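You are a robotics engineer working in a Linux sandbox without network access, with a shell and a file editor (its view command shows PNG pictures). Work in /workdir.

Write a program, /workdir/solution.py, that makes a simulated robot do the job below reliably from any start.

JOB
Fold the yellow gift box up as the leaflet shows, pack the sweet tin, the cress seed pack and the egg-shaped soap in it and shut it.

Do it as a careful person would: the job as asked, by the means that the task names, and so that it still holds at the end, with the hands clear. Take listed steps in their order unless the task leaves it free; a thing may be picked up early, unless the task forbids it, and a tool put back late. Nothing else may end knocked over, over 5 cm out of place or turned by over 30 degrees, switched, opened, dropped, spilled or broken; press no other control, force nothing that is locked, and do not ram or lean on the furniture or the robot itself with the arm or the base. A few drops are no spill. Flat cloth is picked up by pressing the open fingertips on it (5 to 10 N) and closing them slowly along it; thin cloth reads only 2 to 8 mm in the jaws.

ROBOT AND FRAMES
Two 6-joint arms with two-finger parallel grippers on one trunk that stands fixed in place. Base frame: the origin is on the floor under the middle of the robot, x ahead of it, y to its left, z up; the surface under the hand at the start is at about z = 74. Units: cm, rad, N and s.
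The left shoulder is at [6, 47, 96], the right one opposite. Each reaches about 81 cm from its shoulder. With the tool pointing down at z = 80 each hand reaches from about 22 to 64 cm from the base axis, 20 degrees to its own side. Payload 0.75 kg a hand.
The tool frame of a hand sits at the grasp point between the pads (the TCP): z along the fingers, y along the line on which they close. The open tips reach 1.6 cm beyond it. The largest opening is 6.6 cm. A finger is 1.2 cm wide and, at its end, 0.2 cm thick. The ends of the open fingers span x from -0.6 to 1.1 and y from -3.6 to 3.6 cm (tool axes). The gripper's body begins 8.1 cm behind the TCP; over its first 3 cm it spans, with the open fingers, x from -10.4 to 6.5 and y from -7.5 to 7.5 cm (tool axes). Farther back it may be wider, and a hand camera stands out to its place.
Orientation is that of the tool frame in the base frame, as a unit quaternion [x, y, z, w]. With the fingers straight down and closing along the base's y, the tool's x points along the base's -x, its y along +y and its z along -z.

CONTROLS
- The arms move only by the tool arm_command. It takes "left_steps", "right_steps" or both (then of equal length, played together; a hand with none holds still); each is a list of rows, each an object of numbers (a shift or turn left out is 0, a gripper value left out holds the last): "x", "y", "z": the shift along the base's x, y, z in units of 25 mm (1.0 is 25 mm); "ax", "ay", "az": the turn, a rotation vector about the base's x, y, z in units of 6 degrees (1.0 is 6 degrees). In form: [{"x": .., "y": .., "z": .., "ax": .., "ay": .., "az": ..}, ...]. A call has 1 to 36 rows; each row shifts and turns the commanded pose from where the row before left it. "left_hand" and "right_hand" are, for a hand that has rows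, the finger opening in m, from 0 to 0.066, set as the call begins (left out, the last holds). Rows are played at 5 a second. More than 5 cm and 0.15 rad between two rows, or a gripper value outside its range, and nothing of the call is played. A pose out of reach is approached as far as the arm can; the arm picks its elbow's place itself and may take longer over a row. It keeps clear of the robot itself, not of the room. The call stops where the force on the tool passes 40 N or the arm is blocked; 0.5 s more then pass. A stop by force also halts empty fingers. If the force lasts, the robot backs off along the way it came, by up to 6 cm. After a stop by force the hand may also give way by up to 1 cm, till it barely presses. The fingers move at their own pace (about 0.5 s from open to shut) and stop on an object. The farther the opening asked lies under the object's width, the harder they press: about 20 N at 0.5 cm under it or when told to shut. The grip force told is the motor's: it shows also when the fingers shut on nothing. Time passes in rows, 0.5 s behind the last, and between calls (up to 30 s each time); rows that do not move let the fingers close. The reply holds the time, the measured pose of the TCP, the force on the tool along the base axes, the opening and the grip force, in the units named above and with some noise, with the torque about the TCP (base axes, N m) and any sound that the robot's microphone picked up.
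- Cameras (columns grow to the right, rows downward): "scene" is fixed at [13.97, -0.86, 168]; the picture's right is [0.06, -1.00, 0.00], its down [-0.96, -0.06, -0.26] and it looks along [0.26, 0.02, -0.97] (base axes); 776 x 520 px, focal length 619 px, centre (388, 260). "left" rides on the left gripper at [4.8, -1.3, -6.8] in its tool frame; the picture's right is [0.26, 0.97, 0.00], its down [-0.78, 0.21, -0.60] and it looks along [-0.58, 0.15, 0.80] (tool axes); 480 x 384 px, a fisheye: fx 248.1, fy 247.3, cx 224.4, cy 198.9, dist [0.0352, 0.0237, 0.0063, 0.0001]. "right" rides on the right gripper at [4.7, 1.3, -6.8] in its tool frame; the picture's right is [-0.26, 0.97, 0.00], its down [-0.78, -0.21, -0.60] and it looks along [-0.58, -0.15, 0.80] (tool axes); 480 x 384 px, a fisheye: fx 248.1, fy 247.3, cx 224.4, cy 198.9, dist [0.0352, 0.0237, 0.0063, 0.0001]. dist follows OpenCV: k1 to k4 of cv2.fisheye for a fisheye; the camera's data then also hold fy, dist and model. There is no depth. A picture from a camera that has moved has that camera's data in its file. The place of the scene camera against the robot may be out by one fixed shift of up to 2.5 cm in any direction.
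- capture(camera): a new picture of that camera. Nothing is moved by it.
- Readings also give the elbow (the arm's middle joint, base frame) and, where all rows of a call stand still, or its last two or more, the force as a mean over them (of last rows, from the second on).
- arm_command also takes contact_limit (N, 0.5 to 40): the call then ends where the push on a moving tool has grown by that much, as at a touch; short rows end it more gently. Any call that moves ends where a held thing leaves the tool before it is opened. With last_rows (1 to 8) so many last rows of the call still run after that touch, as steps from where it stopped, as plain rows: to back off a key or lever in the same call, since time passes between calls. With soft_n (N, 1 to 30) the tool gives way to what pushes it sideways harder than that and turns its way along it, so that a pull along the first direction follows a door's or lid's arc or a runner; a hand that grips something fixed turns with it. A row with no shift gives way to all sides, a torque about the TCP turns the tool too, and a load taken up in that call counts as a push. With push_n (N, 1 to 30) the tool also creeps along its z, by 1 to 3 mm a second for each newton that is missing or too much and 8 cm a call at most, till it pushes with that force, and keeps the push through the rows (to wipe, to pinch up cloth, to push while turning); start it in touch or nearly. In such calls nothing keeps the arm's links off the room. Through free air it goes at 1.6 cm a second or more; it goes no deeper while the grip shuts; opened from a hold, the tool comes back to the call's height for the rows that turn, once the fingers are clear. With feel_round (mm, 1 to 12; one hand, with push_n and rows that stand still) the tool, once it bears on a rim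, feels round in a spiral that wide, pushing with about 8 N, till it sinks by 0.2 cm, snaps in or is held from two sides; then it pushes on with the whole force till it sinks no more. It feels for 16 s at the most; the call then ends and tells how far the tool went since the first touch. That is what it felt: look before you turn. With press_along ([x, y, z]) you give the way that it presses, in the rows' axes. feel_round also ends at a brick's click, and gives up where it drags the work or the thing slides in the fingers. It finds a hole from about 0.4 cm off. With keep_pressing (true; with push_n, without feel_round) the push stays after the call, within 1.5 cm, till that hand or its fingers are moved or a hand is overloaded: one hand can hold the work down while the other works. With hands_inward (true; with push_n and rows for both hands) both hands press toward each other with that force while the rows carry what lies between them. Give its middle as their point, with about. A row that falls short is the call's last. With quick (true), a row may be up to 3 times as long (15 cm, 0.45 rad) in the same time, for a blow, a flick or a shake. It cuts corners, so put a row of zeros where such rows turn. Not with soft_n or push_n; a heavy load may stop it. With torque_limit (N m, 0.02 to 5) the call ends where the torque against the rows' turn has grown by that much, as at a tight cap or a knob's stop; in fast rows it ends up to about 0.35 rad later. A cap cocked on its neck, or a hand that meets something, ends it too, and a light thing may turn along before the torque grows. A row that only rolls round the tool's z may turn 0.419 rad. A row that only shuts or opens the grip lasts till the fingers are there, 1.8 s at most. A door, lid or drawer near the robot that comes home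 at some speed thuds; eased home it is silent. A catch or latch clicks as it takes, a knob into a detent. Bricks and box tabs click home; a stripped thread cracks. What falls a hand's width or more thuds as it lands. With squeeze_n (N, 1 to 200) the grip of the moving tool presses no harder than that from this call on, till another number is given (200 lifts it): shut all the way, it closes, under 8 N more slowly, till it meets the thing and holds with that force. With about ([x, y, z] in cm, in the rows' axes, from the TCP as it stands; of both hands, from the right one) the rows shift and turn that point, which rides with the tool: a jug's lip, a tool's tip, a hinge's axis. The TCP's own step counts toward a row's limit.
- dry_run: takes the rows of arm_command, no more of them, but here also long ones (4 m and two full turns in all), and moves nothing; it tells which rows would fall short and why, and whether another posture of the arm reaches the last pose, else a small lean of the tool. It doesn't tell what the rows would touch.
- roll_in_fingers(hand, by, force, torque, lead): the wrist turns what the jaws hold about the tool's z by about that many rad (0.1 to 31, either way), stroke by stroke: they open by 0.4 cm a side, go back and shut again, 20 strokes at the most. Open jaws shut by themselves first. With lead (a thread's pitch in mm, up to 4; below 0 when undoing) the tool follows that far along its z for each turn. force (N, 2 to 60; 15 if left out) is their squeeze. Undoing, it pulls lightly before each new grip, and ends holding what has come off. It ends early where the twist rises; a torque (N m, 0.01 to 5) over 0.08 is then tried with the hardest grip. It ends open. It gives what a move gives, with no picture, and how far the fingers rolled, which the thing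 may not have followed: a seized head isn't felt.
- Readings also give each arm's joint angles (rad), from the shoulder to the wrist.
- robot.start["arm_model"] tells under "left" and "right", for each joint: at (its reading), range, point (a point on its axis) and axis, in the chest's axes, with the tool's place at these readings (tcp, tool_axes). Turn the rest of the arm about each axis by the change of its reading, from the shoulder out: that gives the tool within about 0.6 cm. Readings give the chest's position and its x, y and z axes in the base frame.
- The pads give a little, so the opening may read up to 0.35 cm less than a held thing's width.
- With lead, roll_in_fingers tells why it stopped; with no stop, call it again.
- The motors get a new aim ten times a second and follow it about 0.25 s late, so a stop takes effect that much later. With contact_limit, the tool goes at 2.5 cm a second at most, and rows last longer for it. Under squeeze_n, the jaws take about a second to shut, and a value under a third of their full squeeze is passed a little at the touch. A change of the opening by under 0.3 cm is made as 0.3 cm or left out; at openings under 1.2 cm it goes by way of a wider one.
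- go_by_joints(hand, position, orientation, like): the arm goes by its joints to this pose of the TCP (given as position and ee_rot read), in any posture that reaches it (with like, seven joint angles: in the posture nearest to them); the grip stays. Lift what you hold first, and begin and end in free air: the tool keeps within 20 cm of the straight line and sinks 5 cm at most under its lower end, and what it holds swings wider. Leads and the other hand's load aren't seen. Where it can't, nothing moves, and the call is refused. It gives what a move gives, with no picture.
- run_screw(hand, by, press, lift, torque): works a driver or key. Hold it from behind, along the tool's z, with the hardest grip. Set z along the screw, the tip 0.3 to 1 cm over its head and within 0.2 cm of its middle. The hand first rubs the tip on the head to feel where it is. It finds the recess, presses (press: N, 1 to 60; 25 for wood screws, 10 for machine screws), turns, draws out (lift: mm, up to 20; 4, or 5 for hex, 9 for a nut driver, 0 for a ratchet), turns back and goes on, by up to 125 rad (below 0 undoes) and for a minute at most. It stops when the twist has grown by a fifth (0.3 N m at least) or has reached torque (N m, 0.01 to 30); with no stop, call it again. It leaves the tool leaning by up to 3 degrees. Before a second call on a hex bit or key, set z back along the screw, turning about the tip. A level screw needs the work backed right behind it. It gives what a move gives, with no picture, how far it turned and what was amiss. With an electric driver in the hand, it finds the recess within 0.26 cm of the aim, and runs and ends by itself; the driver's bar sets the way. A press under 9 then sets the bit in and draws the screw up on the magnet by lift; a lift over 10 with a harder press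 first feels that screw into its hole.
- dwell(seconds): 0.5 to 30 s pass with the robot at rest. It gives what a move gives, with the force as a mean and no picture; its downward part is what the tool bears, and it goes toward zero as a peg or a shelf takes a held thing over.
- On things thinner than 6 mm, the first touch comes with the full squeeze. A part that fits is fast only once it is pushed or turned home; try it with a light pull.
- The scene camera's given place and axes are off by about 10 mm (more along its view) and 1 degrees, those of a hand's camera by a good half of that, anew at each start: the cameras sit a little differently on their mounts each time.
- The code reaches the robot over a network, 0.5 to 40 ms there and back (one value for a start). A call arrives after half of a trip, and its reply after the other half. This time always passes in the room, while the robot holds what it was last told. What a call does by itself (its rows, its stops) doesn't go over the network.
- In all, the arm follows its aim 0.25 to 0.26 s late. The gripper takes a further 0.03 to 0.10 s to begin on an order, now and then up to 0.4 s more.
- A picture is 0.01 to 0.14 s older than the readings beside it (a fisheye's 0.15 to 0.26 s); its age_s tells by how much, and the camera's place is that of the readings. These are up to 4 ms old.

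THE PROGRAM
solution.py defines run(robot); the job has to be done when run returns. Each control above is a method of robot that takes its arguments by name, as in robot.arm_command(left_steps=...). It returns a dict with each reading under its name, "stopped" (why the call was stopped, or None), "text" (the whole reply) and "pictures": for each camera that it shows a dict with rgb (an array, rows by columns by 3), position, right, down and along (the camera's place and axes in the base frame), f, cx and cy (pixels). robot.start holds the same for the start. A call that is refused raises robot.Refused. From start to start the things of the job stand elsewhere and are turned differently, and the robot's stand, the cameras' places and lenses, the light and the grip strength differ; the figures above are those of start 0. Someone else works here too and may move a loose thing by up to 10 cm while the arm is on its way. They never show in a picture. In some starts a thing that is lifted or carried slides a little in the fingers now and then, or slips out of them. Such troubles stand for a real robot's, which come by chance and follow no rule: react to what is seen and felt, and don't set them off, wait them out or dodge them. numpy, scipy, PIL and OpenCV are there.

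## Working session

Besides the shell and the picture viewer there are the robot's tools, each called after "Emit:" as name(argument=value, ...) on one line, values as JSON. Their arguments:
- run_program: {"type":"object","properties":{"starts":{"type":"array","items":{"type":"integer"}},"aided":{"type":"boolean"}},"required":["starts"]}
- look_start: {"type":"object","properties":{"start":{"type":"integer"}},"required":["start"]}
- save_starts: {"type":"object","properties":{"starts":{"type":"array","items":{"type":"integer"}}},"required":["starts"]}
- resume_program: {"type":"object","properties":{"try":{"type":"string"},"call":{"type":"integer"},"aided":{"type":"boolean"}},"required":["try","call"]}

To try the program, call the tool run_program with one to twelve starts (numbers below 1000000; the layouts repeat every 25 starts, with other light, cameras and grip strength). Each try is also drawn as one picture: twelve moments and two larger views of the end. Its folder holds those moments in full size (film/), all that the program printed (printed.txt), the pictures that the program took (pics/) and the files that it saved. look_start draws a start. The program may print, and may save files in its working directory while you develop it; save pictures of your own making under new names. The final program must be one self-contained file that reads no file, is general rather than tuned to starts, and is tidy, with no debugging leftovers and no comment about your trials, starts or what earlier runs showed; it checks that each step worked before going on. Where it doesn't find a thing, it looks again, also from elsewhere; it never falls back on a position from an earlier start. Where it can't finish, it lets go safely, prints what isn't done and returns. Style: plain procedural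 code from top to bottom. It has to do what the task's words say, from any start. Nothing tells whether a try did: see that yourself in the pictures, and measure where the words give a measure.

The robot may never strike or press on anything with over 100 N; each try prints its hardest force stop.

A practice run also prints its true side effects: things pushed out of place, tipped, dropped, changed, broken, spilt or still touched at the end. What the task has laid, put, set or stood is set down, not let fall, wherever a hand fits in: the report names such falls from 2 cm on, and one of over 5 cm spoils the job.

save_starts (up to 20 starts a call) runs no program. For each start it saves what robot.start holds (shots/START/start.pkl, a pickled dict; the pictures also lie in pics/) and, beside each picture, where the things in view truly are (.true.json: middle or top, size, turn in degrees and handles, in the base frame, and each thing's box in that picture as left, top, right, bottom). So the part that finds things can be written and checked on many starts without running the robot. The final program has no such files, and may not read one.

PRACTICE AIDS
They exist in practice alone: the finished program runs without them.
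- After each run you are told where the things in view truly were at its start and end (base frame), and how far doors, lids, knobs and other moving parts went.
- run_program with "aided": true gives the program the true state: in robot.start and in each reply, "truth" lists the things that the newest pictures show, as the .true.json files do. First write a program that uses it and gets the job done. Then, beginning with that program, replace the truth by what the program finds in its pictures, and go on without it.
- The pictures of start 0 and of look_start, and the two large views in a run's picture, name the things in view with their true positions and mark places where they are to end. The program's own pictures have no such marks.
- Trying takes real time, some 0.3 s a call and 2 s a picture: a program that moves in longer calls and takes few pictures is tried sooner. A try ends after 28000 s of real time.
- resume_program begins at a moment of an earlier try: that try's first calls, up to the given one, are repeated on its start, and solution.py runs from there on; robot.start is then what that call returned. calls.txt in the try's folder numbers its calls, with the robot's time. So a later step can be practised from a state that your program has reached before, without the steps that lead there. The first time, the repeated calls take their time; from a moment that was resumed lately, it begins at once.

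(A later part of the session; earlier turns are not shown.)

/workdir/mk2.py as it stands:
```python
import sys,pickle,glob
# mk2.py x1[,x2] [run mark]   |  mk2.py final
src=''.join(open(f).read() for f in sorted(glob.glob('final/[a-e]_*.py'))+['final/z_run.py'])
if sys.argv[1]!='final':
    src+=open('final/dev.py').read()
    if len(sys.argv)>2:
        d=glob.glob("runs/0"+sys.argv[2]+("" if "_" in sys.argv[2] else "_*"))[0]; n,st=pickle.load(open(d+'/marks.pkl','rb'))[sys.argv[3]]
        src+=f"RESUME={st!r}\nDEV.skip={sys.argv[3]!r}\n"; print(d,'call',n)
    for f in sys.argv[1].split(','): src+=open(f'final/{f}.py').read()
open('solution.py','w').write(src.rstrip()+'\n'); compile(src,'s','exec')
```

```bash
cd /workdir && cat final/d_pack.py final/z_run.py final/dev.py final/x2.py; python mk2.py x2
```

```text
# ---------------------------------------------------------------- the three things

def thing_grip(place, yaw, slope):
    """Level jaws round a thing on the table, closing along the heading yaw, the tool sloping across that."""
    tool = turn(Z, yaw - 90) @ turn(Y, -slope) @ DOWN
    return np.array([*place[:2], TABLE + 0.6]) - tool @ [0.3, 0, 1.4], tool


def plan_carry(side, name, goal, goal_yaws, slopes, most_askew):
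    """The easiest row of poses from a grip on the thing to the goal, or None."""
    x, y, facing = PLACES[name]
    across, along = THINGS[name]
    others = [place[:2] for other, place in PLACES.items() if other != name]
    options = []
    for skew, slope in itertools.product(range(0, 360, 10), slopes):
        yaw, askew = facing + skew, abs((skew + 90) % 180 - 90) * (along > across)
        over_corners = name == "cress seed pack" and 20 < askew < 80
        if askew <= most_askew and not over_corners and feasible(side, thing_grip((x, y), yaw, slope)):
            fingers = [[x, y] + way * 3.8 * turn(Z, yaw)[:2, 0] for way in (1, -1)]
            crowded = sum(max(0, 4.5 - np.linalg.norm(place - other)) for place in fingers for other in others)
            options += [(2 * askew + 100 * crowded + 0.1 * abs(swing) + 15 * slopes.index(slope), yaw, swing, slope)
                        for goal_yaw in goal_yaws for swing in (goal_yaw - yaw) % 360 - np.array([0, 360])]
    for _, yaw, swing, slope in sorted(options):
        poses = [thing_grip(step[:2], step[2], slope) for step in np.linspace([x, y, yaw], [*goal[:2], yaw + swing], 13)]
        if all(feasible(side, pose) for pose in poses[::-1]):
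            return poses
    return None


def pick_up(side, name, plan):
    """Grip the thing, after a last look from close by. Returns the poses to carry it along, or None."""
    for _ in range(3):
        poses, expected = plan(), PLACES[name]
        if not poses:
            return None
        hover = backed(poses[0], 7)
        travel(side, raised(ARMS[side].aim, 9), raised(hover, 11), hover, hover, hover, grip=OPEN, squeeze_n=200)
        if not any(spot_thing(look(camera), name) for camera in (side, SCENE)):
            return None
        if np.linalg.norm(PLACES[name][:2] - expected[:2]) < 1.5:
            break
    poses = plan()
    if not poses:
        return None
    travel(side, backed(poses[0], 6))
    move(side, shifted(poses[0], 2.5 * Z), poses[0], step=1.2)
    if measured(side)[0][2] < poses[0][0][2] + 0.6:
        move(side, *[poses[0]] * 6, grip=0, squeeze_n=15)
        if THINGS[name][0] - 0.6 < width(side) < THINGS[name][1] + 0.4:
            ARMS[side].carrying = True
            return poses
    move(side, poses[0], poses[0], shifted(poses[0], 6 * Z), grip=OPEN)
    return None


def carry(side, *goals, **options):
    """Move with a thing in the jaws; tells whether it is still there."""
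    if ARMS[side].carrying:
        move(side, *goals, **options)
    ARMS[side].carrying &= width(side) > 2.5
    return ARMS[side].carrying


def shift_plan(side, name, goal):
    return plan_carry(side, name, goal, range(0, 360, 15), (30, 40, 15, -30, 48), 90)


def hand_over_place(name):
    """A place within both hands' reach that is neither on the box's floor nor near another thing."""
    places = [np.array([x, y, TABLE]) for x in range(33, 54) for y in range(-10, 11)]
    free = [place for place in places if (abs((place - BOX.origin) @ BOX.axes) > [12, 8.5, 1]).any()
            and all(np.linalg.norm(place[:2] - PLACES[other][:2]) > 9 for other in PLACES if other != name)]
    return min(free, key=lambda place: max(np.linalg.norm(place - shoulder(side)) for side in (LEFT, RIGHT)))


def set_aside(name):
    """Put a thing out of the way on the right, where the right hand can fetch it for packing."""
    spots = [np.array([x, y]) for y in (-46, -56) for x in (36, 45, 54)]
    for _ in range(8):
        find_thing(name)
        free = [spot for spot in spots
                if all(np.linalg.norm(spot - PLACES[other][:2]) > 7.5 for other in PLACES if other != name)]
        if min(np.linalg.norm(spot - PLACES[name][:2]) for spot in free) < 3:
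            return
        side, goal = (RIGHT, free[0]) if shift_plan(RIGHT, name, free[0]) else (LEFT, hand_over_place(name))
        poses = pick_up(side, name, lambda: shift_plan(side, name, goal))
        if poses and carry(side, *[shifted(pose, 2.8 * Z) for pose in poses], step=2.5):
            down = shifted(poses[-1], 0.3 * Z)
            if carry(side, down, step=1):
                ARMS[side].carrying = False
                move(side, down, down, shifted(down, 5 * Z), grip=OPEN)
        rest(side)
    require(False, f"the {name} can't be set aside")


def in_box(name):
    u, v, _ = ([*PLACES[name][:2], TABLE] - BOX.origin) @ BOX.axes
    return abs(u) < 7 and abs(v) < 4


def pack(name, u, v, back, tilt):
    """Set a thing down on the box's floor at (u, v), the hand leaning clear of the lid and the side wall."""
    def plan():
        return plan_carry(RIGHT, name, tip((26, 5, 0), level)[0], [heading(BOX.axes[:, 0]) - 25], (-back,), 10)

    level = lean(RIGHT, 0, back, camera=Y)
    tool = turn(Y, -tilt) @ level
    for _ in range(6):
        find_thing(name)
        locate(LEFT)
        if in_box(name):
            return
        if not plan():
            set_aside(name)
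        poses = pick_up(RIGHT, name, plan)
        if poses and carry(RIGHT, *[shifted(pose, 2.8 * Z) for pose in poses], step=2.5):
            locate(LEFT)
            down = tip((u, v, 0.72 + abs(sind(tilt)) * THINGS[name][0] / 2), tool)
            if (carry(RIGHT, tip((16, v - 3, 7.0), level), raised(backed(down, 5), 9), step=2.5)
                    and carry(RIGHT, backed(down, 2), down, step=1)):
                ARMS[RIGHT].carrying = False
                move(RIGHT, down, down, backed(down, 8), grip=width(RIGHT) + 0.7, step=1, squeeze_n=200)
        move(RIGHT, raised(ARMS[RIGHT].aim, 9), tip((20, -1, 9), level))
        stand_by(RIGHT)
    require(False, f"the {name} can't be packed")


# ---------------------------------------------------------------- the lid

def fold_wing(side, height, radius):
    name, tool = NAME[side] + " wing", from_side_over(side, 65)
    for _ in range(3):
        caught = crease_flap(side, (side * 7.79, 5.11, height), side * X, -Y, tool, -15, radius)
        if caught:
            BOX.folds[name] = 92
        stand_by(side)
        if caught:
            return
        locate(side)
    require(False, f"the lid's {name} won't fold in")


def fold_lid_flaps():
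    """The tuck flap is creased short of square, so that it springs against the front wall and keeps the lid shut."""
    for _ in range(3):
        locate(LEFT, RIGHT)
        grip = tip((-6.3, 5.11, 11.3), from_side_over(LEFT, 65))
        travel(LEFT, backed(grip, 12), grip, grip=5, step=2)
        if pinch(LEFT):
            break
        let_go(LEFT, 5, 12)
        stand_by(LEFT)
    require(width(LEFT) < 1, "the lid can't be gripped")
    locate(RIGHT)
    tool = from_side(RIGHT, 20)
    travel(RIGHT, tip((20, 5, 24), tool))
    crease_flap(RIGHT, (1, 5.11, 15.25), Z, -Y, tool, -15, 3.6, opening=1.3)
    BOX.folds["tuck"] = 77
    travel(RIGHT, tip((20, 5, 21), tool))
    stand_by(RIGHT)
    locate(RIGHT)
    fold_wing(RIGHT, 11.5, 3.4)
    hold_right_wall()
    let_go(LEFT, 5, 8)
    fold_wing(LEFT, 9.8, 3.2)


def shut_lid():
    """Hold lid and tuck flap as a V in the left jaws, turn them down into the box and press the lid home."""
    tool = from_side(LEFT, 14)

    def on_lid(angle, opening, back):
        leaning = turn(X, back) @ tool
        place = (-0.5, 5.11 - 7.77 * sind(angle) + 0.12 * cosd(angle), 5.28 + 7.77 * cosd(angle) + 0.12 * sind(angle))
        return tip(place, leaning, finger(leaning, opening, Y))

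    def span(tuck):
        return 4.4 * cosd(tuck / 2) + 0.15

    def vee(angle, tuck):
        return on_lid(angle, span(tuck), max(-12, tuck / 2 - 90 + angle))

    def sweeping(angle):
        place = (-0.5, 5.11 - 3.6 * sind(angle) + 0.3 * cosd(angle), 15.25 + 3.6 * cosd(angle) + 0.3 * sind(angle))
        return tip(place, tool, finger(tool, 6, -Y))

    slide_box(RIGHT, 38, 7, -95)
    travel(LEFT, tip((-16, 3, 22), from_side(LEFT, 20)), backed(sweeping(60), 4), sweeping(60), grip=6)
    move(LEFT, *map(sweeping, np.linspace(60, 125, 6)), step=1)
    move(LEFT, vee(0, 138), step=0.6)
    move(LEFT, grip=span(138))
    let_go(RIGHT, 3, 6)
    move(RIGHT, tip((20, -7, 10), lean(RIGHT, 0, 35)))
    stand_by(RIGHT)
    move(LEFT, *[vee(angle, 138) for angle in np.linspace(10, 72, 7)], step=1)
    for tuck in (122, 108, 95):
        move(LEFT, vee(72, tuck), grip=span(tuck), step=1)
    move(LEFT, on_lid(74, 4, 10), grip=4)
    move(LEFT, on_lid(82, 4, 0), on_lid(90, 4, 0), step=0.6)
    move(LEFT, *[on_lid(90, 4, 0)] * 4, load=-8 * Z)
    lift_off(LEFT)
    BOX.folds.update(lid=90, tuck=90)


def begin(robot):
    LINK.robot, LINK.reply, LINK.clicks = robot, robot.start, 0
    BOX.origin, BOX.axes, BOX.folds, BOX.locked = np.array([35, 0, TABLE]), np.eye(3), {}, set()
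    PLACES.clear()
    for camera in NAME:
        ERRORS[camera] = np.zeros(12)
    for side in (LEFT, RIGHT):
        ARMS[side] = SimpleNamespace(carrying=False)
        resync(side)
        ARMS[side].command = reading(side)[0] + 0.9 * Z, DOWN


def prepare():
    rest(LEFT)
    rest(RIGHT)
    calibrate()


def clear_table():
    for name in THINGS:
        find_thing(name)
    for name in sorted(THINGS, key=lambda name: PLACES[name][1]):
        set_aside(name)


def pack_all():
    pack("sweet tin", 4.1, 2.1, 26, 15)
    pack("cress seed pack", -4.7, 1.8, 26, -15)
    pack("soap", -0.1, -0.7, 13, 0)



# ======== DEV HARNESS
import pickle, traceback, time
np.set_printoptions(precision=2,suppress=True,linewidth=200)
DEV=SimpleNamespace(n=0,log=[],truth={},A={},marks={},out=[])
RESUME=None
def slim(r): return {k:v for k,v in r.items() if k not in('pictures','truth')}
def say(*a): DEV.out.append(' '.join(str(x) for x in (DEV.n,*a)))
class Spy:
    def __init__(s,robot): s.r=robot; s.start=robot.start; s.Refused=robot.Refused
    def __getattr__(s,name):
        def call(**k):
            DEV.n+=1; r=getattr(s.r,name)(**k)
            e=dict(n=DEV.n,call=name,reply=slim({**LINK.reply,**r}),state=pickle.dumps((BOX,ARMS,ERRORS)))
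            if name=='capture':
                p=dict(r['pictures'][k['camera']]); p['rgb']=cv2.imencode('.png',p['rgb'])[1]; e.update(cam=k['camera'],pic=p)
                DEV.truth.update({t['name']:t for t in r.get('truth',[])}); e['truth']=dict(DEV.truth)
            else:
                extra=[l for l in r['text'].split('\n') if l and not l.startswith(('stops so','time','left_','right_','left joints','right joints','chest'))]
                if extra: say('  >>',extra)
            DEV.log.append(e); return r
        return call
def mark(name):
    DEV.marks[name]=(DEV.n,pickle.dumps((DEV.n,vars(BOX),ARMS,ERRORS,slim(LINK.reply),LINK.clicks,globals().get('PLACES')))); say('== mark',name,'t',LINK.reply['time'])
def run(robot):
    begin(Spy(robot))
    if RESUME:
        DEV.n,b,a,e,LINK.reply,LINK.clicks,pl=pickle.loads(RESUME); vars(BOX).update(b); ARMS.update(a); ERRORS.update(e)
        if pl: PLACES.update(pl)
    try: main()
    except Exception as e: say(traceback.format_exc()); print('FAILED',DEV.n,repr(e)[:150])
    finally:
        pickle.dump(DEV.log,open('log.pkl','wb')); pickle.dump(DEV.marks,open('marks.pkl','wb')); open('out.txt','w').write('\n'.join(DEV.out)+'\n')
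SHORT={'front wall':'F','back wall':'B','lid':'lid','tuck flap':'tuck'}
def angles(): return {SHORT.get(n[16:]) or ''.join(w[0] for w in n[16:].split()):t['now'] for n,t in sorted(DEV.truth.items()) if 'now' in t}
def changed():
    A=angles(); s=' '.join(f'{k}={v:.0f}' for k,v in A.items() if abs(v-DEV.A.get(k,0))>2); DEV.A.update({k:v for k,v in A.items() if abs(v-DEV.A.get(k,0))>2}); return s
def caller(): return '<'.join(f.name for f in traceback.extract_stack()[-3:-5:-1] if f.name not in('main','<genexpr>'))
_loc,_pinch,_spot,_fb=locate,pinch,spot_thing,fit_box
def fit_box(*a): r=_fb(*a); DEV.fits.append(int(r[0])); return r
def locate(*h):
    DEV.fits=[]; o,y=BOX.origin,heading(BOX.axes[:,0]); r=_loc(*h); b=DEV.truth.get('yellow gift box'); y2=heading(BOX.axes[:,0])
    say(caller(),DEV.fits,'at',BOX.origin[:2].round(1),round(y2),'moved',np.r_[(BOX.origin-o)[:2],y2-y].round(1),*(('ERR',np.r_[BOX.origin[:2]-b['centre'][:2],y2-b['yaw']].round(1),'tilt',b['tilt'],changed(),'seenF%.0f'%r['front'] if 'front' in r and 'front' not in BOX.locked else '') if b else ())); return r
def pinch(side,layers=1): r=_pinch(side,layers); say('pinch',caller(),width(side)); return r
def spot_thing(v,name):
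    r=_spot(v,name); t=DEV.truth.get('egg-shaped soap' if name=='soap' else name)
    if r: say('spot',name[:5],NAME[v.camera],PLACES[name].round(1),*(('ERR',(PLACES[name][:2]-t['centre'][:2]).round(1)) if t else ()))
    elif 'pick_up' in caller(): say('no spot',name)
    return r
_lg=let_go
def let_go(side,*a):
    if 'crease_flap' in caller(): say('squeezed',width(side))
    _lg(side,*a)
_bd=bear_down
def bear_down(side,f): a=fingertips(side); n=DEV.n; _bd(side,f); say('bear',caller(),DEV.n-n,a,fingertips(side))
_un=unload
def unload(side):
    if 'crease_front' in caller(): p=fingertips(side); say('overfold',ARMS[side].load[2],round(heading([-5.11-p[1],p[2]-.25])))
    _un(side)
STAGES=['prepare','clear_table','raise_back_wall','lift_front_wall','crease_front_wall','fold_right_side','fold_left_side','pack_all','fold_lid_flaps','shut_lid']
def main():
    try:
        for s in STAGES[STAGES.index(DEV.skip)+1 if RESUME else 0:]: globals()[s](); mark(s)
        wait(10)
    finally:
        for c in NAME: look(c)
        say('END',changed(),'widths',width(LEFT),width(RIGHT))
```

Emit:
run_program(starts=[1,14,12,16,5,10,2,19], aided=true)

```text
start 1: the program ran to its end; ended at 1299 s after 739 calls; force stops 0; side effects: none; picture: runs/052_start1/film.png
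truly, at the start (base frame, cm): yellow gift box middle [29.3, -13.2, 74.1], turned -67.0 degrees; sweet tin middle [35.6, 13.5, 74.9], turned 12.0 degrees; yellow gift box inside top [29.7, -13.0, 74.2], turned -67.0 degrees; cress seed pack middle [32.6, 22.7, 74.9], turned -89.0 degrees; egg-shaped soap middle [43.2, -31.6, 74.9], turned -1.0 degrees; yellow gift box left lid wing middle [39.8, 1.7, 74.1], turned to 0.0 degrees (shut 90.0, open 0.0); yellow gift box left back ear middle [32.1, -0.5, 74.1], turned to 0.0 degrees (shut 90.0, open 0.0); yellow gift box left inner wall middle [22.8, 2.3, 74.1], turned to -0.0 degrees (shut 90.0, open 0.0); yellow gift box left wall top middle [23.8, -0.3, 74.1], turned to -0.0 degrees (shut 90.0, open 0.0); yellow gift box left outer wall middle [24.9, -2.9, 74.1], turned to -0.0 degrees (shut 90.0, open 0.0); yellow gift box lid middle [43.4, -7.2, 74.1], turned to -0.0 degrees (shut 90.0, open 0.0); yellow gift box back wall middle [36.4, -10.2, 74.1], turned to -0.0 degrees (shut 90.0, open 0.0); yellow gift box tuck flap middle [50.1, -4.4, 74.1], turned to -0.0 degrees (shut 90.0, open 0.0); yellow gift box left front ear middle [18.3, -6.4, 74.1], turned to -0.0 degrees (shut 90.0, open 0.0); yellow gift box right outer wall middle [33.7, -23.5, 74.1], turned to -0.0 degrees (shut 90.0, open 0.0); yellow gift box front wall middle [22.2, -16.2, 74.1], turned to 0.0 degrees (shut 90.0, open 0.0)
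truly, at the end (base frame, cm): yellow gift box left wall top middle [37.8, 15.5, 79.3], turned to 90.7 degrees (shut 90.0, open 0.0); yellow gift box left outer wall middle [37.9, 15.7, 76.7], turned to 89.5 degrees (shut 90.0, open 0.0); yellow gift box left lid wing middle [37.7, 14.8, 77.2], turned to 90.5 degrees (shut 90.0, open 0.0); yellow gift box left inner wall middle [37.8, 15.2, 76.8], turned to 88.5 degrees (shut 90.0, open 0.0); yellow gift box right wall top middle [36.7, -1.2, 79.3], turned to 89.9 degrees (shut 90.0, open 0.0); yellow gift box right outer wall middle [36.7, -1.5, 76.7], turned to 89.5 degrees (shut 90.0, open 0.0); yellow gift box right inner wall middle [36.7, -1.0, 76.8], turned to 89.3 degrees (shut 90.0, open 0.0); yellow gift box right lid wing middle [36.6, -0.6, 77.2], turned to 89.8 degrees (shut 90.0, open 0.0); yellow gift box lid middle [37.3, 7.1, 79.1], turned to 90.6 degrees (shut 90.0, open 0.0); yellow gift box tuck flap middle [32.3, 7.4, 76.7], turned to 89.0 degrees (shut 90.0, open 0.0); yellow gift box front wall middle [32.1, 7.5, 76.7], turned to 89.1 degrees (shut 90.0, open 0.0); yellow gift box back wall middle [42.3, 6.8, 76.7], turned to 91.4 degrees (shut 90.0, open 0.0); gift box leaflet middle [66.6, -4.9, 87.3], turned -93.0 degrees
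truly, parts that move: yellow gift box left lid wing turns from 90 (shut) to 0 (open) degrees: 0 at the start, -0.1 to 172 on the way, 90.5 at the end; yellow gift box left back ear turns from 90 (shut) to 0 (open) degrees: 0 at the start, -0.1 to 172.1 on the way, 89.4 at the end; yellow gift box left inner wall turns from 90 (shut) to 0 (open) degrees: -0 at the start, -0 to 107.9 on the way, 88.5 at the end; yellow gift box left wall top turns from 90 (shut) to 0 (open) degrees: -0 at the start, -0 to 103.8 on the way, 90.7 at the end; yellow gift box left outer wall turns from 90 (shut) to 0 (open) degrees: -0 at the start, -0 to 90.5 on the way, 89.5 at the end; yellow gift box lid turns from 90 (shut) to 0 (open) degrees: -0 at the start, -0.6 to 91 on the way, 90.6 at the end; yellow gift box back wall turns from 90 (shut) to 0 (open) degrees: -0 at the start, -0 to 92.1 on the way, 91.4 at the end; yellow gift box tuck flap turns from 90 (shut) to 0 (open) degrees: -0 at the start, -0 to 155.3 on the way, 89 at the end

start 14: the program ran to its end; ended at 800 s after 453 calls; force stops 0; side effects: none; picture: runs/052_start14/film.png
truly, at the start (base frame, cm): yellow gift box middle [34.0, -13.4, 74.1], turned -58.0 degrees; sweet tin middle [51.6, 8.5, 74.9], turned 92.0 degrees; yellow gift box inside top [34.3, -13.2, 74.2], turned -58.0 degrees; cress seed pack middle [31.8, 8.6, 74.9], turned 88.0 degrees; egg-shaped soap middle [52.0, -30.3, 74.9], turned 117.0 degrees; yellow gift box right wall top middle [41.3, -25.3, 74.1], turned to -0.0 degrees (shut 90.0, open 0.0); yellow gift box right inner wall middle [42.8, -27.7, 74.1], turned to -0.0 degrees (shut 90.0, open 0.0); yellow gift box right outer wall middle [39.9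, -22.9, 74.1], turned to -0.0 degrees (shut 90.0, open 0.0); yellow gift box right back ear middle [45.9, -18.4, 74.1], turned to 0.0 degrees (shut 90.0, open 0.0); yellow gift box right front ear middle [33.1, -26.3, 74.1], turned to -0.0 degrees (shut 90.0, open 0.0); yellow gift box left back ear middle [34.9, -0.5, 74.1], turned to 0.0 degrees (shut 90.0, open 0.0); yellow gift box left lid wing middle [42.1, 2.9, 74.1], turned to 0.0 degrees (shut 90.0, open 0.0); yellow gift box right lid wing middle [52.2, -13.5, 74.1], turned to 0.0 degrees (shut 90.0, open 0.0); yellow gift box back wall middle [40.6, -9.4, 74.1], turned to -0.0 degrees (shut 90.0, open 0.0); yellow gift box front wall middle [27.5, -17.4, 74.1], turned to 0.0 degrees (shut 90.0, open 0.0); yellow gift box left inner wall middle [25.2, 0.9, 74.1], turned to -0.0 degrees (shut 90.0, open 0.0)
truly, at the end (base frame, cm): yellow gift box left wall top middle [38.5, 16.0, 79.3], turned to 91.3 degrees (shut 90.0, open 0.0); yellow gift box left outer wall middle [38.5, 16.2, 76.7], turned to 89.5 degrees (shut 90.0, open 0.0); yellow gift box left inner wall middle [38.4, 15.7, 76.8], turned to 87.9 degrees (shut 90.0, open 0.0); yellow gift box left lid wing middle [38.3, 15.4, 77.2], turned to 91.1 degrees (shut 90.0, open 0.0); yellow gift box right wall top middle [37.0, -0.7, 79.3], turned to 94.4 degrees (shut 90.0, open 0.0); yellow gift box right outer wall middle [37.0, -0.9, 76.7], turned to 89.5 degrees (shut 90.0, open 0.0); yellow gift box lid middle [37.7, 7.7, 79.1], turned to 90.9 degrees (shut 90.0, open 0.0); yellow gift box right inner wall middle [37.0, -0.4, 76.7], turned to 84.8 degrees (shut 90.0, open 0.0); yellow gift box front wall middle [32.6, 8.1, 76.7], turned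 to 89.1 degrees (shut 90.0, open 0.0); gift box leaflet middle [77.2, -0.8, 87.3], turned -83.0 degrees
truly, parts that move: yellow gift box right wall top turns from 90 (shut) to 0 (open) degrees: -0 at the start, -0 to 103.5 on the way, 94.4 at the end; yellow gift box right inner wall turns from 90 (shut) to 0 (open) degrees: -0 at the start, -0 to 124 on the way, 84.8 at the end; yellow gift box right outer wall turns from 90 (shut) to 0 (open) degrees: -0 at the start, -0.3 to 90.5 on the way, 89.5 at the end; yellow gift box right back ear turns from 90 (shut) to 0 (open) degrees: 0 at the start, -6.3 to 172 on the way, 89.5 at the end; yellow gift box right front ear turns from 90 (shut) to 0 (open) degrees: -0 at the start, -57.6 to 172 on the way, 89.4 at the end; yellow gift box left back ear turns from 90 (shut) to 0 (open) degrees: 0 at the start, 0 to 172.1 on the way, 89.4 at the end; yellow gift box left lid wing turns from 90 (shut) to 0 (open) degrees: 0 at the start, 0 to 172 on the way, 91.1 at the end; yellow gift box right lid wing turns from 90 (shut) to 0 (open) degrees: 0 at the start, 0 to 172 on the way, 92.7 at the end

start 12: the program ran to its end; ended at 803 s after 445 calls; force stops 0; side effects: gift box right side is still touched; gift box right inner is still touched; picture: runs/052_start12/film.png
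truly, at the start (base frame, cm): yellow gift box middle [40.3, -17.2, 74.1], turned -116.0 degrees; sweet tin middle [58.7, 6.4, 74.9], turned 65.0 degrees; yellow gift box inside top [40.7, -17.4, 74.2], turned -116.0 degrees; cress seed pack middle [37.9, 9.3, 74.9], turned 91.0 degrees; egg-shaped soap middle [58.5, -33.7, 75.1], turned -28.0 degrees; yellow gift box right back ear middle [42.4, -30.0, 74.1], turned to 0.0 degrees (shut 90.0, open 0.0); yellow gift box right lid wing middle [49.9, -32.7, 74.1], turned to 0.0 degrees (shut 90.0, open 0.0); yellow gift box right wall top middle [34.1, -29.8, 74.1], turned to -0.0 degrees (shut 90.0, open 0.0); yellow gift box right inner wall middle [32.9, -32.2, 74.1], turned to -0.0 degrees (shut 90.0, open 0.0); yellow gift box right outer wall middle [35.3, -27.2, 74.1], turned to 0.0 degrees (shut 90.0, open 0.0); yellow gift box back wall middle [47.2, -20.6, 74.1], turned to -0.0 degrees (shut 90.0, open 0.0); yellow gift box lid middle [54.0, -23.9, 74.1], turned to -0.0 degrees (shut 90.0, open 0.0); yellow gift box right front ear middle [28.9, -23.3, 74.1], turned to 0.0 degrees (shut 90.0, open 0.0); yellow gift box tuck flap middle [60.5, -27.2, 74.1], turned to -0.0 degrees (shut 90.0, open 0.0); yellow gift box front wall middle [33.4, -13.8, 74.1], turned to 0.0 degrees (shut 90.0, open 0.0); yellow gift box left front ear middle [38.2, -4.4, 74.1], turned to -0.0 degrees (shut 90.0, open 0.0)
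truly, at the end (base frame, cm): yellow gift box middle [36.8, -2.2, 74.1], turned -90.0 degrees; sweet tin middle [38.8, -6.7, 75.1], turned 110.0 degrees; yellow gift box inside top [37.2, -2.2, 74.2], turned -90.0 degrees; cress seed pack middle [38.6, 2.9, 75.1], turned 179.0 degrees; egg-shaped soap middle [35.9, -2.6, 75.1], turned 91.0 degrees; yellow gift box right front ear middle [33.9, -10.5, 76.5], turned to 89.4 degrees (shut 90.0, open 0.0); yellow gift box right wall top middle [36.8, -10.5, 79.3], turned to 94.3 degrees (shut 90.0, open 0.0); yellow gift box right inner wall middle [36.8, -10.3, 76.7], turned to 86.3 degrees (shut 90.0, open 0.0); yellow gift box right outer wall middle [36.8, -10.8, 76.7], turned to 89.6 degrees (shut 90.0, open 0.0); yellow gift box right lid wing middle [38.6, -9.9, 83.7], turned to 90.3 degrees (shut 90.0, open 0.0); yellow gift box front wall middle [31.7, -2.2, 76.7], turned to 89.7 degrees (shut 90.0, open 0.0); yellow gift box lid middle [40.5, -2.2, 84.1], turned to 14.3 degrees (shut 90.0, open 0.0); yellow gift box back wall middle [41.9, -2.2, 76.7], turned to 91.3 degrees (shut 90.0, open 0.0); yellow gift box tuck flap middle [36.9, -2.2, 88.7], turned to 79.7 degrees (shut 90.0, open 0.0); yellow gift box left inner wall middle [36.9, 5.9, 76.7], turned to 83.8 degrees (shut 90.0, open 0.0); yellow gift box left wall top middle [36.9, 6.2, 79.3], turned to 95.4 degrees (shut 90.0, open 0.0)
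truly, parts that move: yellow gift box right back ear turns from 90 (shut) to 0 (open) degrees: 0 at the start, -6.4 to 172 on the way, 89.5 at the end; yellow gift box right lid wing turns from 90 (shut) to 0 (open) degrees: 0 at the start, 0 to 172 on the way, 90.3 at the end; yellow gift box right wall top turns from 90 (shut) to 0 (open) degrees: -0 at the start, -0 to 103.6 on the way, 94.3 at the end; yellow gift box right inner wall turns from 90 (shut) to 0 (open) degrees: -0 at the start, -0 to 120.9 on the way, 86.3 at the end; yellow gift box right outer wall turns from 90 (shut) to 0 (open) degrees: 0 at the start, 0 to 90.5 on the way, 89.6 at the end; yellow gift box back wall turns from 90 (shut) to 0 (open) degrees: -0 at the start, -0 to 92.8 on the way, 91.3 at the end; yellow gift box lid turns from 90 (shut) to 0 (open) degrees: -0 at the start, -0.7 to 29.1 on the way, 14.3 at the end; yellow gift box right front ear turns from 90 (shut) to 0 (open) degrees: 0 at the start, -73 to 172 on the way, 89.4 at the end
FAILED 445 RuntimeError("the lid's left wing won't fold in")

start 16: the program ran to its end; ended at 841 s after 441 calls; force stops 0; side effects: gift box right side is still touched; gift box right inner is still touched; picture: runs/052_start16/film.png
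truly, at the start (base frame, cm): yellow gift box middle [38.3, -4.8, 74.1], turned -121.0 degrees; sweet tin middle [46.3, 26.2, 74.9], turned 82.0 degrees; yellow gift box inside top [38.6, -5.0, 74.2], turned -121.0 degrees; cress seed pack middle [31.5, 26.0, 74.9], turned 138.0 degrees; egg-shaped soap middle [56.5, -33.1, 74.9], turned -118.0 degrees; yellow gift box right outer wall middle [32.5, -14.3, 74.1], turned to -0.0 degrees (shut 90.0, open 0.0); yellow gift box right wall top middle [31.0, -16.8, 74.1], turned to -0.0 degrees (shut 90.0, open 0.0); yellow gift box right inner wall middle [29.6, -19.1, 74.1], turned to -0.0 degrees (shut 90.0, open 0.0); yellow gift box right back ear middle [39.2, -17.7, 74.1], turned to 0.0 degrees (shut 90.0, open 0.0); yellow gift box right front ear middle [26.4, -9.9, 74.1], turned to -0.0 degrees (shut 90.0, open 0.0); yellow gift box left front ear middle [37.3, 8.2, 74.1], turned to -0.0 degrees (shut 90.0, open 0.0); yellow gift box back wall middle [44.9, -8.8, 74.1], turned to -0.0 degrees (shut 90.0, open 0.0); yellow gift box front wall middle [31.7, -0.8, 74.1], turned to 0.0 degrees (shut 90.0, open 0.0); yellow gift box left wall top middle [45.5, 7.2, 74.1], turned to -0.0 degrees (shut 90.0, open 0.0); yellow gift box left outer wall middle [44.1, 4.8, 74.1], turned to -0.0 degrees (shut 90.0, open 0.0); yellow gift box right lid wing middle [46.5, -21.0, 74.1], turned to 0.0 degrees (shut 90.0, open 0.0)
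truly, at the end (base frame, cm): yellow gift box middle [38.0, -0.4, 74.1], turned -97.0 degrees; sweet tin middle [39.3, -5.2, 75.1], turned 100.0 degrees; yellow gift box inside top [38.4, -0.4, 74.2], turned -97.0 degrees; cress seed pack middle [39.9, 3.9, 75.1], turned -5.0 degrees; egg-shaped soap middle [36.4, -0.7, 75.1], turned 86.0 degrees; yellow gift box right front ear middle [34.1, -8.4, 76.5], turned to 89.4 degrees (shut 90.0, open 0.0); yellow gift box right wall top middle [37.0, -8.7, 79.3], turned to 95.9 degrees (shut 90.0, open 0.0); yellow gift box right inner wall middle [37.1, -8.5, 76.7], turned to 84.6 degrees (shut 90.0, open 0.0); yellow gift box right outer wall middle [37.0, -8.9, 76.7], turned to 89.6 degrees (shut 90.0, open 0.0); yellow gift box right lid wing middle [38.8, -8.3, 83.7], turned to 90.7 degrees (shut 90.0, open 0.0); yellow gift box front wall middle [33.0, 0.2, 76.7], turned to 89.7 degrees (shut 90.0, open 0.0); yellow gift box lid middle [41.6, -0.8, 84.1], turned to 14.9 degrees (shut 90.0, open 0.0); yellow gift box back wall middle [43.0, -1.0, 76.7], turned to 91.3 degrees (shut 90.0, open 0.0); yellow gift box tuck flap middle [37.9, -0.4, 88.7], turned to 77.7 degrees (shut 90.0, open 0.0); yellow gift box left inner wall middle [39.0, 7.6, 76.8], turned to 89.0 degrees (shut 90.0, open 0.0); yellow gift box left wall top middle [39.0, 7.9, 79.3], turned to 90.2 degrees (shut 90.0, open 0.0)
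truly, parts that move: yellow gift box right outer wall turns from 90 (shut) to 0 (open) degrees: -0 at the start, -0.3 to 90.5 on the way, 89.6 at the end; yellow gift box right wall top turns from 90 (shut) to 0 (open) degrees: -0 at the start, -0 to 103.6 on the way, 95.9 at the end; yellow gift box right inner wall turns from 90 (shut) to 0 (open) degrees: -0 at the start, -0 to 114.7 on the way, 84.6 at the end; yellow gift box right back ear turns from 90 (shut) to 0 (open) degrees: 0 at the start, -7 to 172 on the way, 89.5 at the end; yellow gift box right front ear turns from 90 (shut) to 0 (open) degrees: -0 at the start, -44.6 to 172 on the way, 89.4 at the end; yellow gift box left front ear turns from 90 (shut) to 0 (open) degrees: -0 at the start, -44.7 to 172 on the way, 89.4 at the end; yellow gift box back wall turns from 90 (shut) to 0 (open) degrees: -0 at the start, -0.1 to 92.4 on the way, 91.3 at the end; yellow gift box front wall turns from 90 (shut) to 0 (open) degrees: 0 at the start, 0 to 157.1 on the way, 89.7 at the end
FAILED 441 RuntimeError("the lid's left wing won't fold in")

start 5: the program ran to its end; ended at 972 s after 538 calls; force stops 0; side effects: none; picture: runs/052_start5/film.png
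truly, at the start (base frame, cm): yellow gift box middle [34.2, 7.5, 74.1], turned -125.0 degrees; sweet tin middle [47.8, 24.9, 74.9], turned -158.0 degrees; yellow gift box inside top [34.6, 7.3, 74.2], turned -125.0 degrees; cress seed pack middle [54.7, 22.3, 74.9], turned -97.0 degrees; egg-shaped soap middle [44.0, -31.7, 74.9], turned -105.0 degrees; yellow gift box right back ear middle [34.3, -5.5, 74.1], turned to 0.0 degrees (shut 90.0, open 0.0); yellow gift box right outer wall middle [27.7, -1.6, 74.1], turned to -0.0 degrees (shut 90.0, open 0.0); yellow gift box right lid wing middle [41.2, -9.3, 74.1], turned to 0.0 degrees (shut 90.0, open 0.0); yellow gift box right wall top middle [26.1, -3.9, 74.1], turned to -0.0 degrees (shut 90.0, open 0.0); yellow gift box right inner wall middle [24.5, -6.2, 74.1], turned to -0.0 degrees (shut 90.0, open 0.0); yellow gift box back wall middle [40.5, 3.0, 74.1], turned to -0.0 degrees (shut 90.0, open 0.0); yellow gift box left inner wall middle [44.0, 21.2, 74.1], turned to -0.0 degrees (shut 90.0, open 0.0); yellow gift box lid middle [46.7, -1.4, 74.1], turned to -0.0 degrees (shut 90.0, open 0.0); yellow gift box left wall top middle [42.4, 18.9, 74.1], turned to -0.0 degrees (shut 90.0, open 0.0); yellow gift box left front ear middle [34.2, 20.4, 74.1], turned to -0.0 degrees (shut 90.0, open 0.0); yellow gift box right front ear middle [22.0, 3.3, 74.1], turned to -0.0 degrees (shut 90.0, open 0.0)
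truly, at the end (base frame, cm): yellow gift box left wall top middle [39.0, 15.7, 79.3], turned to 89.7 degrees (shut 90.0, open 0.0); yellow gift box left outer wall middle [39.0, 15.9, 76.7], turned to 89.5 degrees (shut 90.0, open 0.0); yellow gift box left inner wall middle [38.9, 15.4, 76.8], turned to 89.5 degrees (shut 90.0, open 0.0); yellow gift box right wall top middle [37.1, -0.9, 79.3], turned to 91.9 degrees (shut 90.0, open 0.0); yellow gift box right outer wall middle [37.1, -1.2, 76.7], turned to 89.5 degrees (shut 90.0, open 0.0); yellow gift box lid middle [38.0, 7.4, 79.1], turned to 90.6 degrees (shut 90.0, open 0.0); yellow gift box right inner wall middle [37.1, -0.7, 76.8], turned to 87.3 degrees (shut 90.0, open 0.0); yellow gift box front wall middle [32.9, 7.9, 76.7], turned to 89.0 degrees (shut 90.0, open 0.0); yellow gift box back wall middle [43.0, 6.8, 76.7], turned to 91.4 degrees (shut 90.0, open 0.0); gift box leaflet middle [75.2, 6.9, 87.3], turned -76.0 degrees
truly, parts that move: yellow gift box right back ear turns from 90 (shut) to 0 (open) degrees: 0 at the start, -5.2 to 172 on the way, 89.5 at the end; yellow gift box right outer wall turns from 90 (shut) to 0 (open) degrees: -0 at the start, -0 to 90.5 on the way, 89.5 at the end; yellow gift box right lid wing turns from 90 (shut) to 0 (open) degrees: 0 at the start, 0 to 172 on the way, 90.7 at the end; yellow gift box right wall top turns from 90 (shut) to 0 (open) degrees: -0 at the start, -0 to 103.5 on the way, 91.9 at the end; yellow gift box right inner wall turns from 90 (shut) to 0 (open) degrees: -0 at the start, -0 to 106.2 on the way, 87.3 at the end; yellow gift box back wall turns from 90 (shut) to 0 (open) degrees: -0 at the start, -0.1 to 93.9 on the way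, 91.4 at the end; yellow gift box left inner wall turns from 90 (shut) to 0 (open) degrees: -0 at the start, -0 to 110.6 on the way, 89.5 at the end; yellow gift box lid turns from 90 (shut) to 0 (open) degrees: -0 at the start, -0.7 to 91 on the way, 90.6 at the end

start 10: the program ran to its end; ended at 868 s after 463 calls; force stops 0; side effects: gift box right side is still touched; gift box right inner is still touched; picture: runs/052_start10/film.png
truly, at the start (base frame, cm): yellow gift box middle [24.3, 8.6, 74.1], turned -98.0 degrees; sweet tin middle [38.8, 30.8, 74.9], turned -180.0 degrees; yellow gift box inside top [24.7, 8.6, 74.2], turned -98.0 degrees; cress seed pack middle [48.5, 22.4, 74.9], turned -132.0 degrees; egg-shaped soap middle [44.7, -17.7, 74.9], turned -87.0 degrees; yellow gift box right lid wing middle [38.3, -3.0, 74.1], turned to 0.0 degrees (shut 90.0, open 0.0); yellow gift box right back ear middle [30.3, -2.8, 74.1], turned to 0.0 degrees (shut 90.0, open 0.0); yellow gift box lid middle [39.4, 6.6, 74.1], turned to -0.0 degrees (shut 90.0, open 0.0); yellow gift box back wall middle [31.9, 7.6, 74.1], turned to -0.0 degrees (shut 90.0, open 0.0); yellow gift box right outer wall middle [22.8, -2.5, 74.1], turned to -0.0 degrees (shut 90.0, open 0.0); yellow gift box right wall top middle [22.4, -5.3, 74.1], turned to -0.0 degrees (shut 90.0, open 0.0); yellow gift box right inner wall middle [22.0, -8.0, 74.1], turned to -0.0 degrees (shut 90.0, open 0.0); yellow gift box tuck flap middle [46.6, 5.6, 74.1], turned to -0.0 degrees (shut 90.0, open 0.0); yellow gift box right front ear middle [15.4, -0.8, 74.1], turned to -0.0 degrees (shut 90.0, open 0.0); yellow gift box left lid wing middle [40.9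, 16.2, 74.1], turned to 0.0 degrees (shut 90.0, open 0.0); yellow gift box left back ear middle [33.1, 18.1, 74.1], turned to 0.0 degrees (shut 90.0, open 0.0)
truly, at the end (base frame, cm): yellow gift box middle [38.2, -1.9, 74.1], turned -97.0 degrees; sweet tin middle [39.8, -6.9, 75.1], turned -151.0 degrees; yellow gift box inside top [38.6, -1.9, 74.2], turned -97.0 degrees; cress seed pack middle [40.8, 2.6, 75.1], turned -4.0 degrees; egg-shaped soap middle [37.4, -2.3, 75.1], turned 85.0 degrees; yellow gift box right front ear middle [34.4, -9.9, 76.5], turned to 89.5 degrees (shut 90.0, open 0.0); yellow gift box right wall top middle [37.2, -10.2, 79.3], turned to 91.5 degrees (shut 90.0, open 0.0); yellow gift box right inner wall middle [37.3, -10.0, 76.8], turned to 89.0 degrees (shut 90.0, open 0.0); yellow gift box right outer wall middle [37.2, -10.4, 76.7], turned to 89.7 degrees (shut 90.0, open 0.0); yellow gift box right lid wing middle [39.0, -9.7, 83.7], turned to 91.7 degrees (shut 90.0, open 0.0); yellow gift box front wall middle [33.1, -1.3, 76.7], turned to 89.6 degrees (shut 90.0, open 0.0); yellow gift box lid middle [41.8, -2.3, 84.1], turned to 15.4 degrees (shut 90.0, open 0.0); yellow gift box back wall middle [43.2, -2.5, 76.7], turned to 91.0 degrees (shut 90.0, open 0.0); yellow gift box tuck flap middle [38.1, -1.9, 88.6], turned to 79.4 degrees (shut 90.0, open 0.0); yellow gift box left inner wall middle [39.2, 6.1, 76.8], turned to 89.4 degrees (shut 90.0, open 0.0); yellow gift box left wall top middle [39.2, 6.4, 79.3], turned to 89.8 degrees (shut 90.0, open 0.0)
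truly, parts that move: yellow gift box right lid wing turns from 90 (shut) to 0 (open) degrees: 0 at the start, 0 to 172 on the way, 91.7 at the end; yellow gift box right back ear turns from 90 (shut) to 0 (open) degrees: 0 at the start, -6.1 to 172 on the way, 89.5 at the end; yellow gift box lid turns from 90 (shut) to 0 (open) degrees: -0 at the start, -0.3 to 29.8 on the way, 15.4 at the end; yellow gift box back wall turns from 90 (shut) to 0 (open) degrees: -0 at the start, -0 to 92.6 on the way, 91 at the end; yellow gift box right outer wall turns from 90 (shut) to 0 (open) degrees: -0 at the start, -1.8 to 90.5 on the way, 89.7 at the end; yellow gift box right wall top turns from 90 (shut) to 0 (open) degrees: -0 at the start, -0.1 to 103.2 on the way, 91.5 at the end; yellow gift box right inner wall turns from 90 (shut) to 0 (open) degrees: -0 at the start, -0 to 114.2 on the way, 89 at the end; yellow gift box tuck flap turns from 90 (shut) to 0 (open) degrees: -0 at the start, -0 to 148.5 on the way, 79.4 at the end
FAILED 463 RuntimeError("the lid's left wing won't fold in")

start 2: the program ran to its end; ended at 1010 s after 551 calls; force stops 0; side effects: gift box right side is still touched; gift box right inner is still touched; picture: runs/052_start2/film.png
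truly, at the start (base frame, cm): yellow gift box middle [36.9, 15.9, 74.1], turned -91.0 degrees; sweet tin middle [52.0, 24.2, 75.1], turned -77.0 degrees; yellow gift box inside top [37.3, 15.9, 74.2], turned -91.0 degrees; cress seed pack middle [45.0, 33.0, 74.9], turned 53.0 degrees; egg-shaped soap middle [43.5, -16.5, 74.9], turned 101.0 degrees; yellow gift box left inner wall middle [37.2, 32.7, 74.1], turned to 0.0 degrees (shut 90.0, open 0.0); yellow gift box left wall top middle [37.1, 29.9, 74.1], turned to 0.0 degrees (shut 90.0, open 0.0); yellow gift box left outer wall middle [37.1, 27.1, 74.1], turned to 0.0 degrees (shut 90.0, open 0.0); yellow gift box left back ear middle [44.6, 26.3, 74.1], turned to 0.0 degrees (shut 90.0, open 0.0); yellow gift box left front ear middle [29.6, 26.5, 74.1], turned to -0.0 degrees (shut 90.0, open 0.0); yellow gift box left lid wing middle [52.5, 25.4, 74.1], turned to -0.0 degrees (shut 90.0, open 0.0); yellow gift box right inner wall middle [36.7, -0.9, 74.1], turned to -0.0 degrees (shut 90.0, open 0.0); yellow gift box right front ear middle [29.3, 5.4, 74.1], turned to -0.0 degrees (shut 90.0, open 0.0); yellow gift box right wall top middle [36.8, 1.9, 74.1], turned to -0.0 degrees (shut 90.0, open 0.0); yellow gift box right outer wall middle [36.8, 4.7, 74.1], turned to -0.0 degrees (shut 90.0, open 0.0); yellow gift box back wall middle [44.7, 15.8, 74.1], turned to -0.0 degrees (shut 90.0, open 0.0)
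truly, at the end (base frame, cm): yellow gift box middle [37.6, -1.3, 74.1], turned -95.0 degrees; sweet tin middle [39.6, -6.7, 75.2], turned -39.0 degrees; yellow gift box inside top [38.0, -1.4, 74.2], turned -95.0 degrees; cress seed pack middle [40.1, 3.1, 75.1], turned 178.0 degrees; egg-shaped soap middle [37.4, -2.1, 75.1], turned -90.0 degrees; yellow gift box right front ear middle [33.9, -9.4, 76.5], turned to 89.4 degrees (shut 90.0, open 0.0); yellow gift box right wall top middle [36.8, -9.7, 79.3], turned to 92.0 degrees (shut 90.0, open 0.0); yellow gift box right inner wall middle [36.8, -9.5, 76.8], turned to 88.5 degrees (shut 90.0, open 0.0); yellow gift box right outer wall middle [36.8, -9.9, 76.7], turned to 89.5 degrees (shut 90.0, open 0.0); yellow gift box right lid wing middle [38.6, -9.2, 83.7], turned to 90.2 degrees (shut 90.0, open 0.0); yellow gift box front wall middle [32.5, -0.9, 76.7], turned to 89.7 degrees (shut 90.0, open 0.0); yellow gift box lid middle [41.2, -1.7, 84.1], turned to 14.7 degrees (shut 90.0, open 0.0); yellow gift box back wall middle [42.6, -1.8, 76.7], turned to 91.3 degrees (shut 90.0, open 0.0); yellow gift box tuck flap middle [37.6, -1.3, 88.6], turned to 80.3 degrees (shut 90.0, open 0.0); yellow gift box left inner wall middle [38.4, 6.7, 76.8], turned to 89.2 degrees (shut 90.0, open 0.0); yellow gift box left wall top middle [38.4, 7.0, 79.3], turned to 90.0 degrees (shut 90.0, open 0.0)
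truly, parts that move: yellow gift box left inner wall turns from 90 (shut) to 0 (open) degrees: 0 at the start, 0 to 123.9 on the way, 89.2 at the end; yellow gift box left wall top turns from 90 (shut) to 0 (open) degrees: 0 at the start, 0 to 103.1 on the way, 90 at the end; yellow gift box left outer wall turns from 90 (shut) to 0 (open) degrees: 0 at the start, 0 to 90.5 on the way, 89.5 at the end; yellow gift box left back ear turns from 90 (shut) to 0 (open) degrees: 0 at the start, 0 to 172.1 on the way, 89.4 at the end; yellow gift box left front ear turns from 90 (shut) to 0 (open) degrees: -0 at the start, -74.7 to 172 on the way, 89.4 at the end; yellow gift box left lid wing turns from 90 (shut) to 0 (open) degrees: -0 at the start, -0 to 22.6 on the way, 18.5 at the end; yellow gift box right inner wall turns from 90 (shut) to 0 (open) degrees: -0 at the start, -0 to 122.5 on the way, 88.5 at the end; yellow gift box right front ear turns from 90 (shut) to 0 (open) degrees: -0 at the start, -74.7 to 172 on the way, 89.4 at the end
FAILED 551 RuntimeError("the lid's left wing won't fold in")

start 19: the program ran to its end; ended at 811 s after 451 calls; force stops 0; side effects: none; picture: runs/052_start19/film.png
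truly, at the start (base frame, cm): yellow gift box middle [38.5, -17.5, 74.1], turned -93.0 degrees; sweet tin middle [33.1, 10.4, 74.9], turned 36.0 degrees; yellow gift box inside top [38.9, -17.5, 74.2], turned -93.0 degrees; cress seed pack middle [48.2, 9.4, 74.9], turned 54.0 degrees; egg-shaped soap middle [54.1, -36.3, 74.9], turned 68.0 degrees; yellow gift box right back ear middle [45.6, -28.3, 74.1], turned to 0.0 degrees (shut 90.0, open 0.0); yellow gift box right inner wall middle [37.8, -34.2, 74.1], turned to -0.0 degrees (shut 90.0, open 0.0); yellow gift box right wall top middle [37.9, -31.5, 74.1], turned to -0.0 degrees (shut 90.0, open 0.0); yellow gift box right lid wing middle [53.5, -27.8, 74.1], turned to 0.0 degrees (shut 90.0, open 0.0); yellow gift box right outer wall middle [38.0, -28.6, 74.1], turned to -0.0 degrees (shut 90.0, open 0.0); yellow gift box left inner wall middle [39.2, -0.7, 74.1], turned to -0.0 degrees (shut 90.0, open 0.0); yellow gift box left wall top middle [39.1, -3.4, 74.1], turned to -0.0 degrees (shut 90.0, open 0.0); yellow gift box back wall middle [46.2, -17.8, 74.1], turned to -0.0 degrees (shut 90.0, open 0.0); yellow gift box right front ear middle [30.5, -27.7, 74.1], turned to -0.0 degrees (shut 90.0, open 0.0); yellow gift box lid middle [53.8, -18.1, 74.1], turned to -0.0 degrees (shut 90.0, open 0.0); yellow gift box left outer wall middle [39.0, -6.3, 74.1], turned to -0.0 degrees (shut 90.0, open 0.0)
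truly, at the end (base frame, cm): yellow gift box left wall top middle [37.7, 15.7, 79.3], turned to 95.2 degrees (shut 90.0, open 0.0); yellow gift box left outer wall middle [37.7, 15.9, 76.7], turned to 89.5 degrees (shut 90.0, open 0.0); yellow gift box left lid wing middle [37.5, 15.1, 77.2], turned to 90.4 degrees (shut 90.0, open 0.0); yellow gift box left inner wall middle [37.7, 15.4, 76.7], turned to 84.0 degrees (shut 90.0, open 0.0); yellow gift box right wall top middle [36.0, -1.0, 79.3], turned to 94.8 degrees (shut 90.0, open 0.0); yellow gift box right outer wall middle [36.0, -1.2, 76.7], turned to 89.5 degrees (shut 90.0, open 0.0); yellow gift box lid middle [36.9, 7.4, 79.1], turned to 90.5 degrees (shut 90.0, open 0.0); yellow gift box right inner wall middle [36.1, -0.7, 76.7], turned to 84.3 degrees (shut 90.0, open 0.0); yellow gift box right lid wing middle [36.0, -0.3, 77.2], turned to 90.5 degrees (shut 90.0, open 0.0); yellow gift box tuck flap middle [31.9, 7.9, 76.7], turned to 89.1 degrees (shut 90.0, open 0.0); yellow gift box front wall middle [31.7, 7.9, 76.7], turned to 89.0 degrees (shut 90.0, open 0.0); yellow gift box back wall middle [41.9, 6.9, 76.7], turned to 91.4 degrees (shut 90.0, open 0.0); gift box leaflet middle [73.3, -8.2, 87.3], turned -91.0 degrees
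truly, parts that move: yellow gift box right back ear turns from 90 (shut) to 0 (open) degrees: 0 at the start, -5.9 to 172 on the way, 89.4 at the end; yellow gift box right inner wall turns from 90 (shut) to 0 (open) degrees: -0 at the start, -0 to 105.1 on the way, 84.3 at the end; yellow gift box right wall top turns from 90 (shut) to 0 (open) degrees: -0 at the start, -0 to 103.8 on the way, 94.8 at the end; yellow gift box right lid wing turns from 90 (shut) to 0 (open) degrees: 0 at the start, 0 to 172 on the way, 90.5 at the end; yellow gift box right outer wall turns from 90 (shut) to 0 (open) degrees: -0 at the start, -0 to 90.5 on the way, 89.5 at the end; yellow gift box left inner wall turns from 90 (shut) to 0 (open) degrees: -0 at the start, -0 to 111.6 on the way, 84 at the end; yellow gift box left wall top turns from 90 (shut) to 0 (open) degrees: -0 at the start, -0.1 to 103.3 on the way, 95.2 at the end; yellow gift box back wall turns from 90 (shut) to 0 (open) degrees: -0 at the start, -0.1 to 91.9 on the way, 91.4 at the end
```

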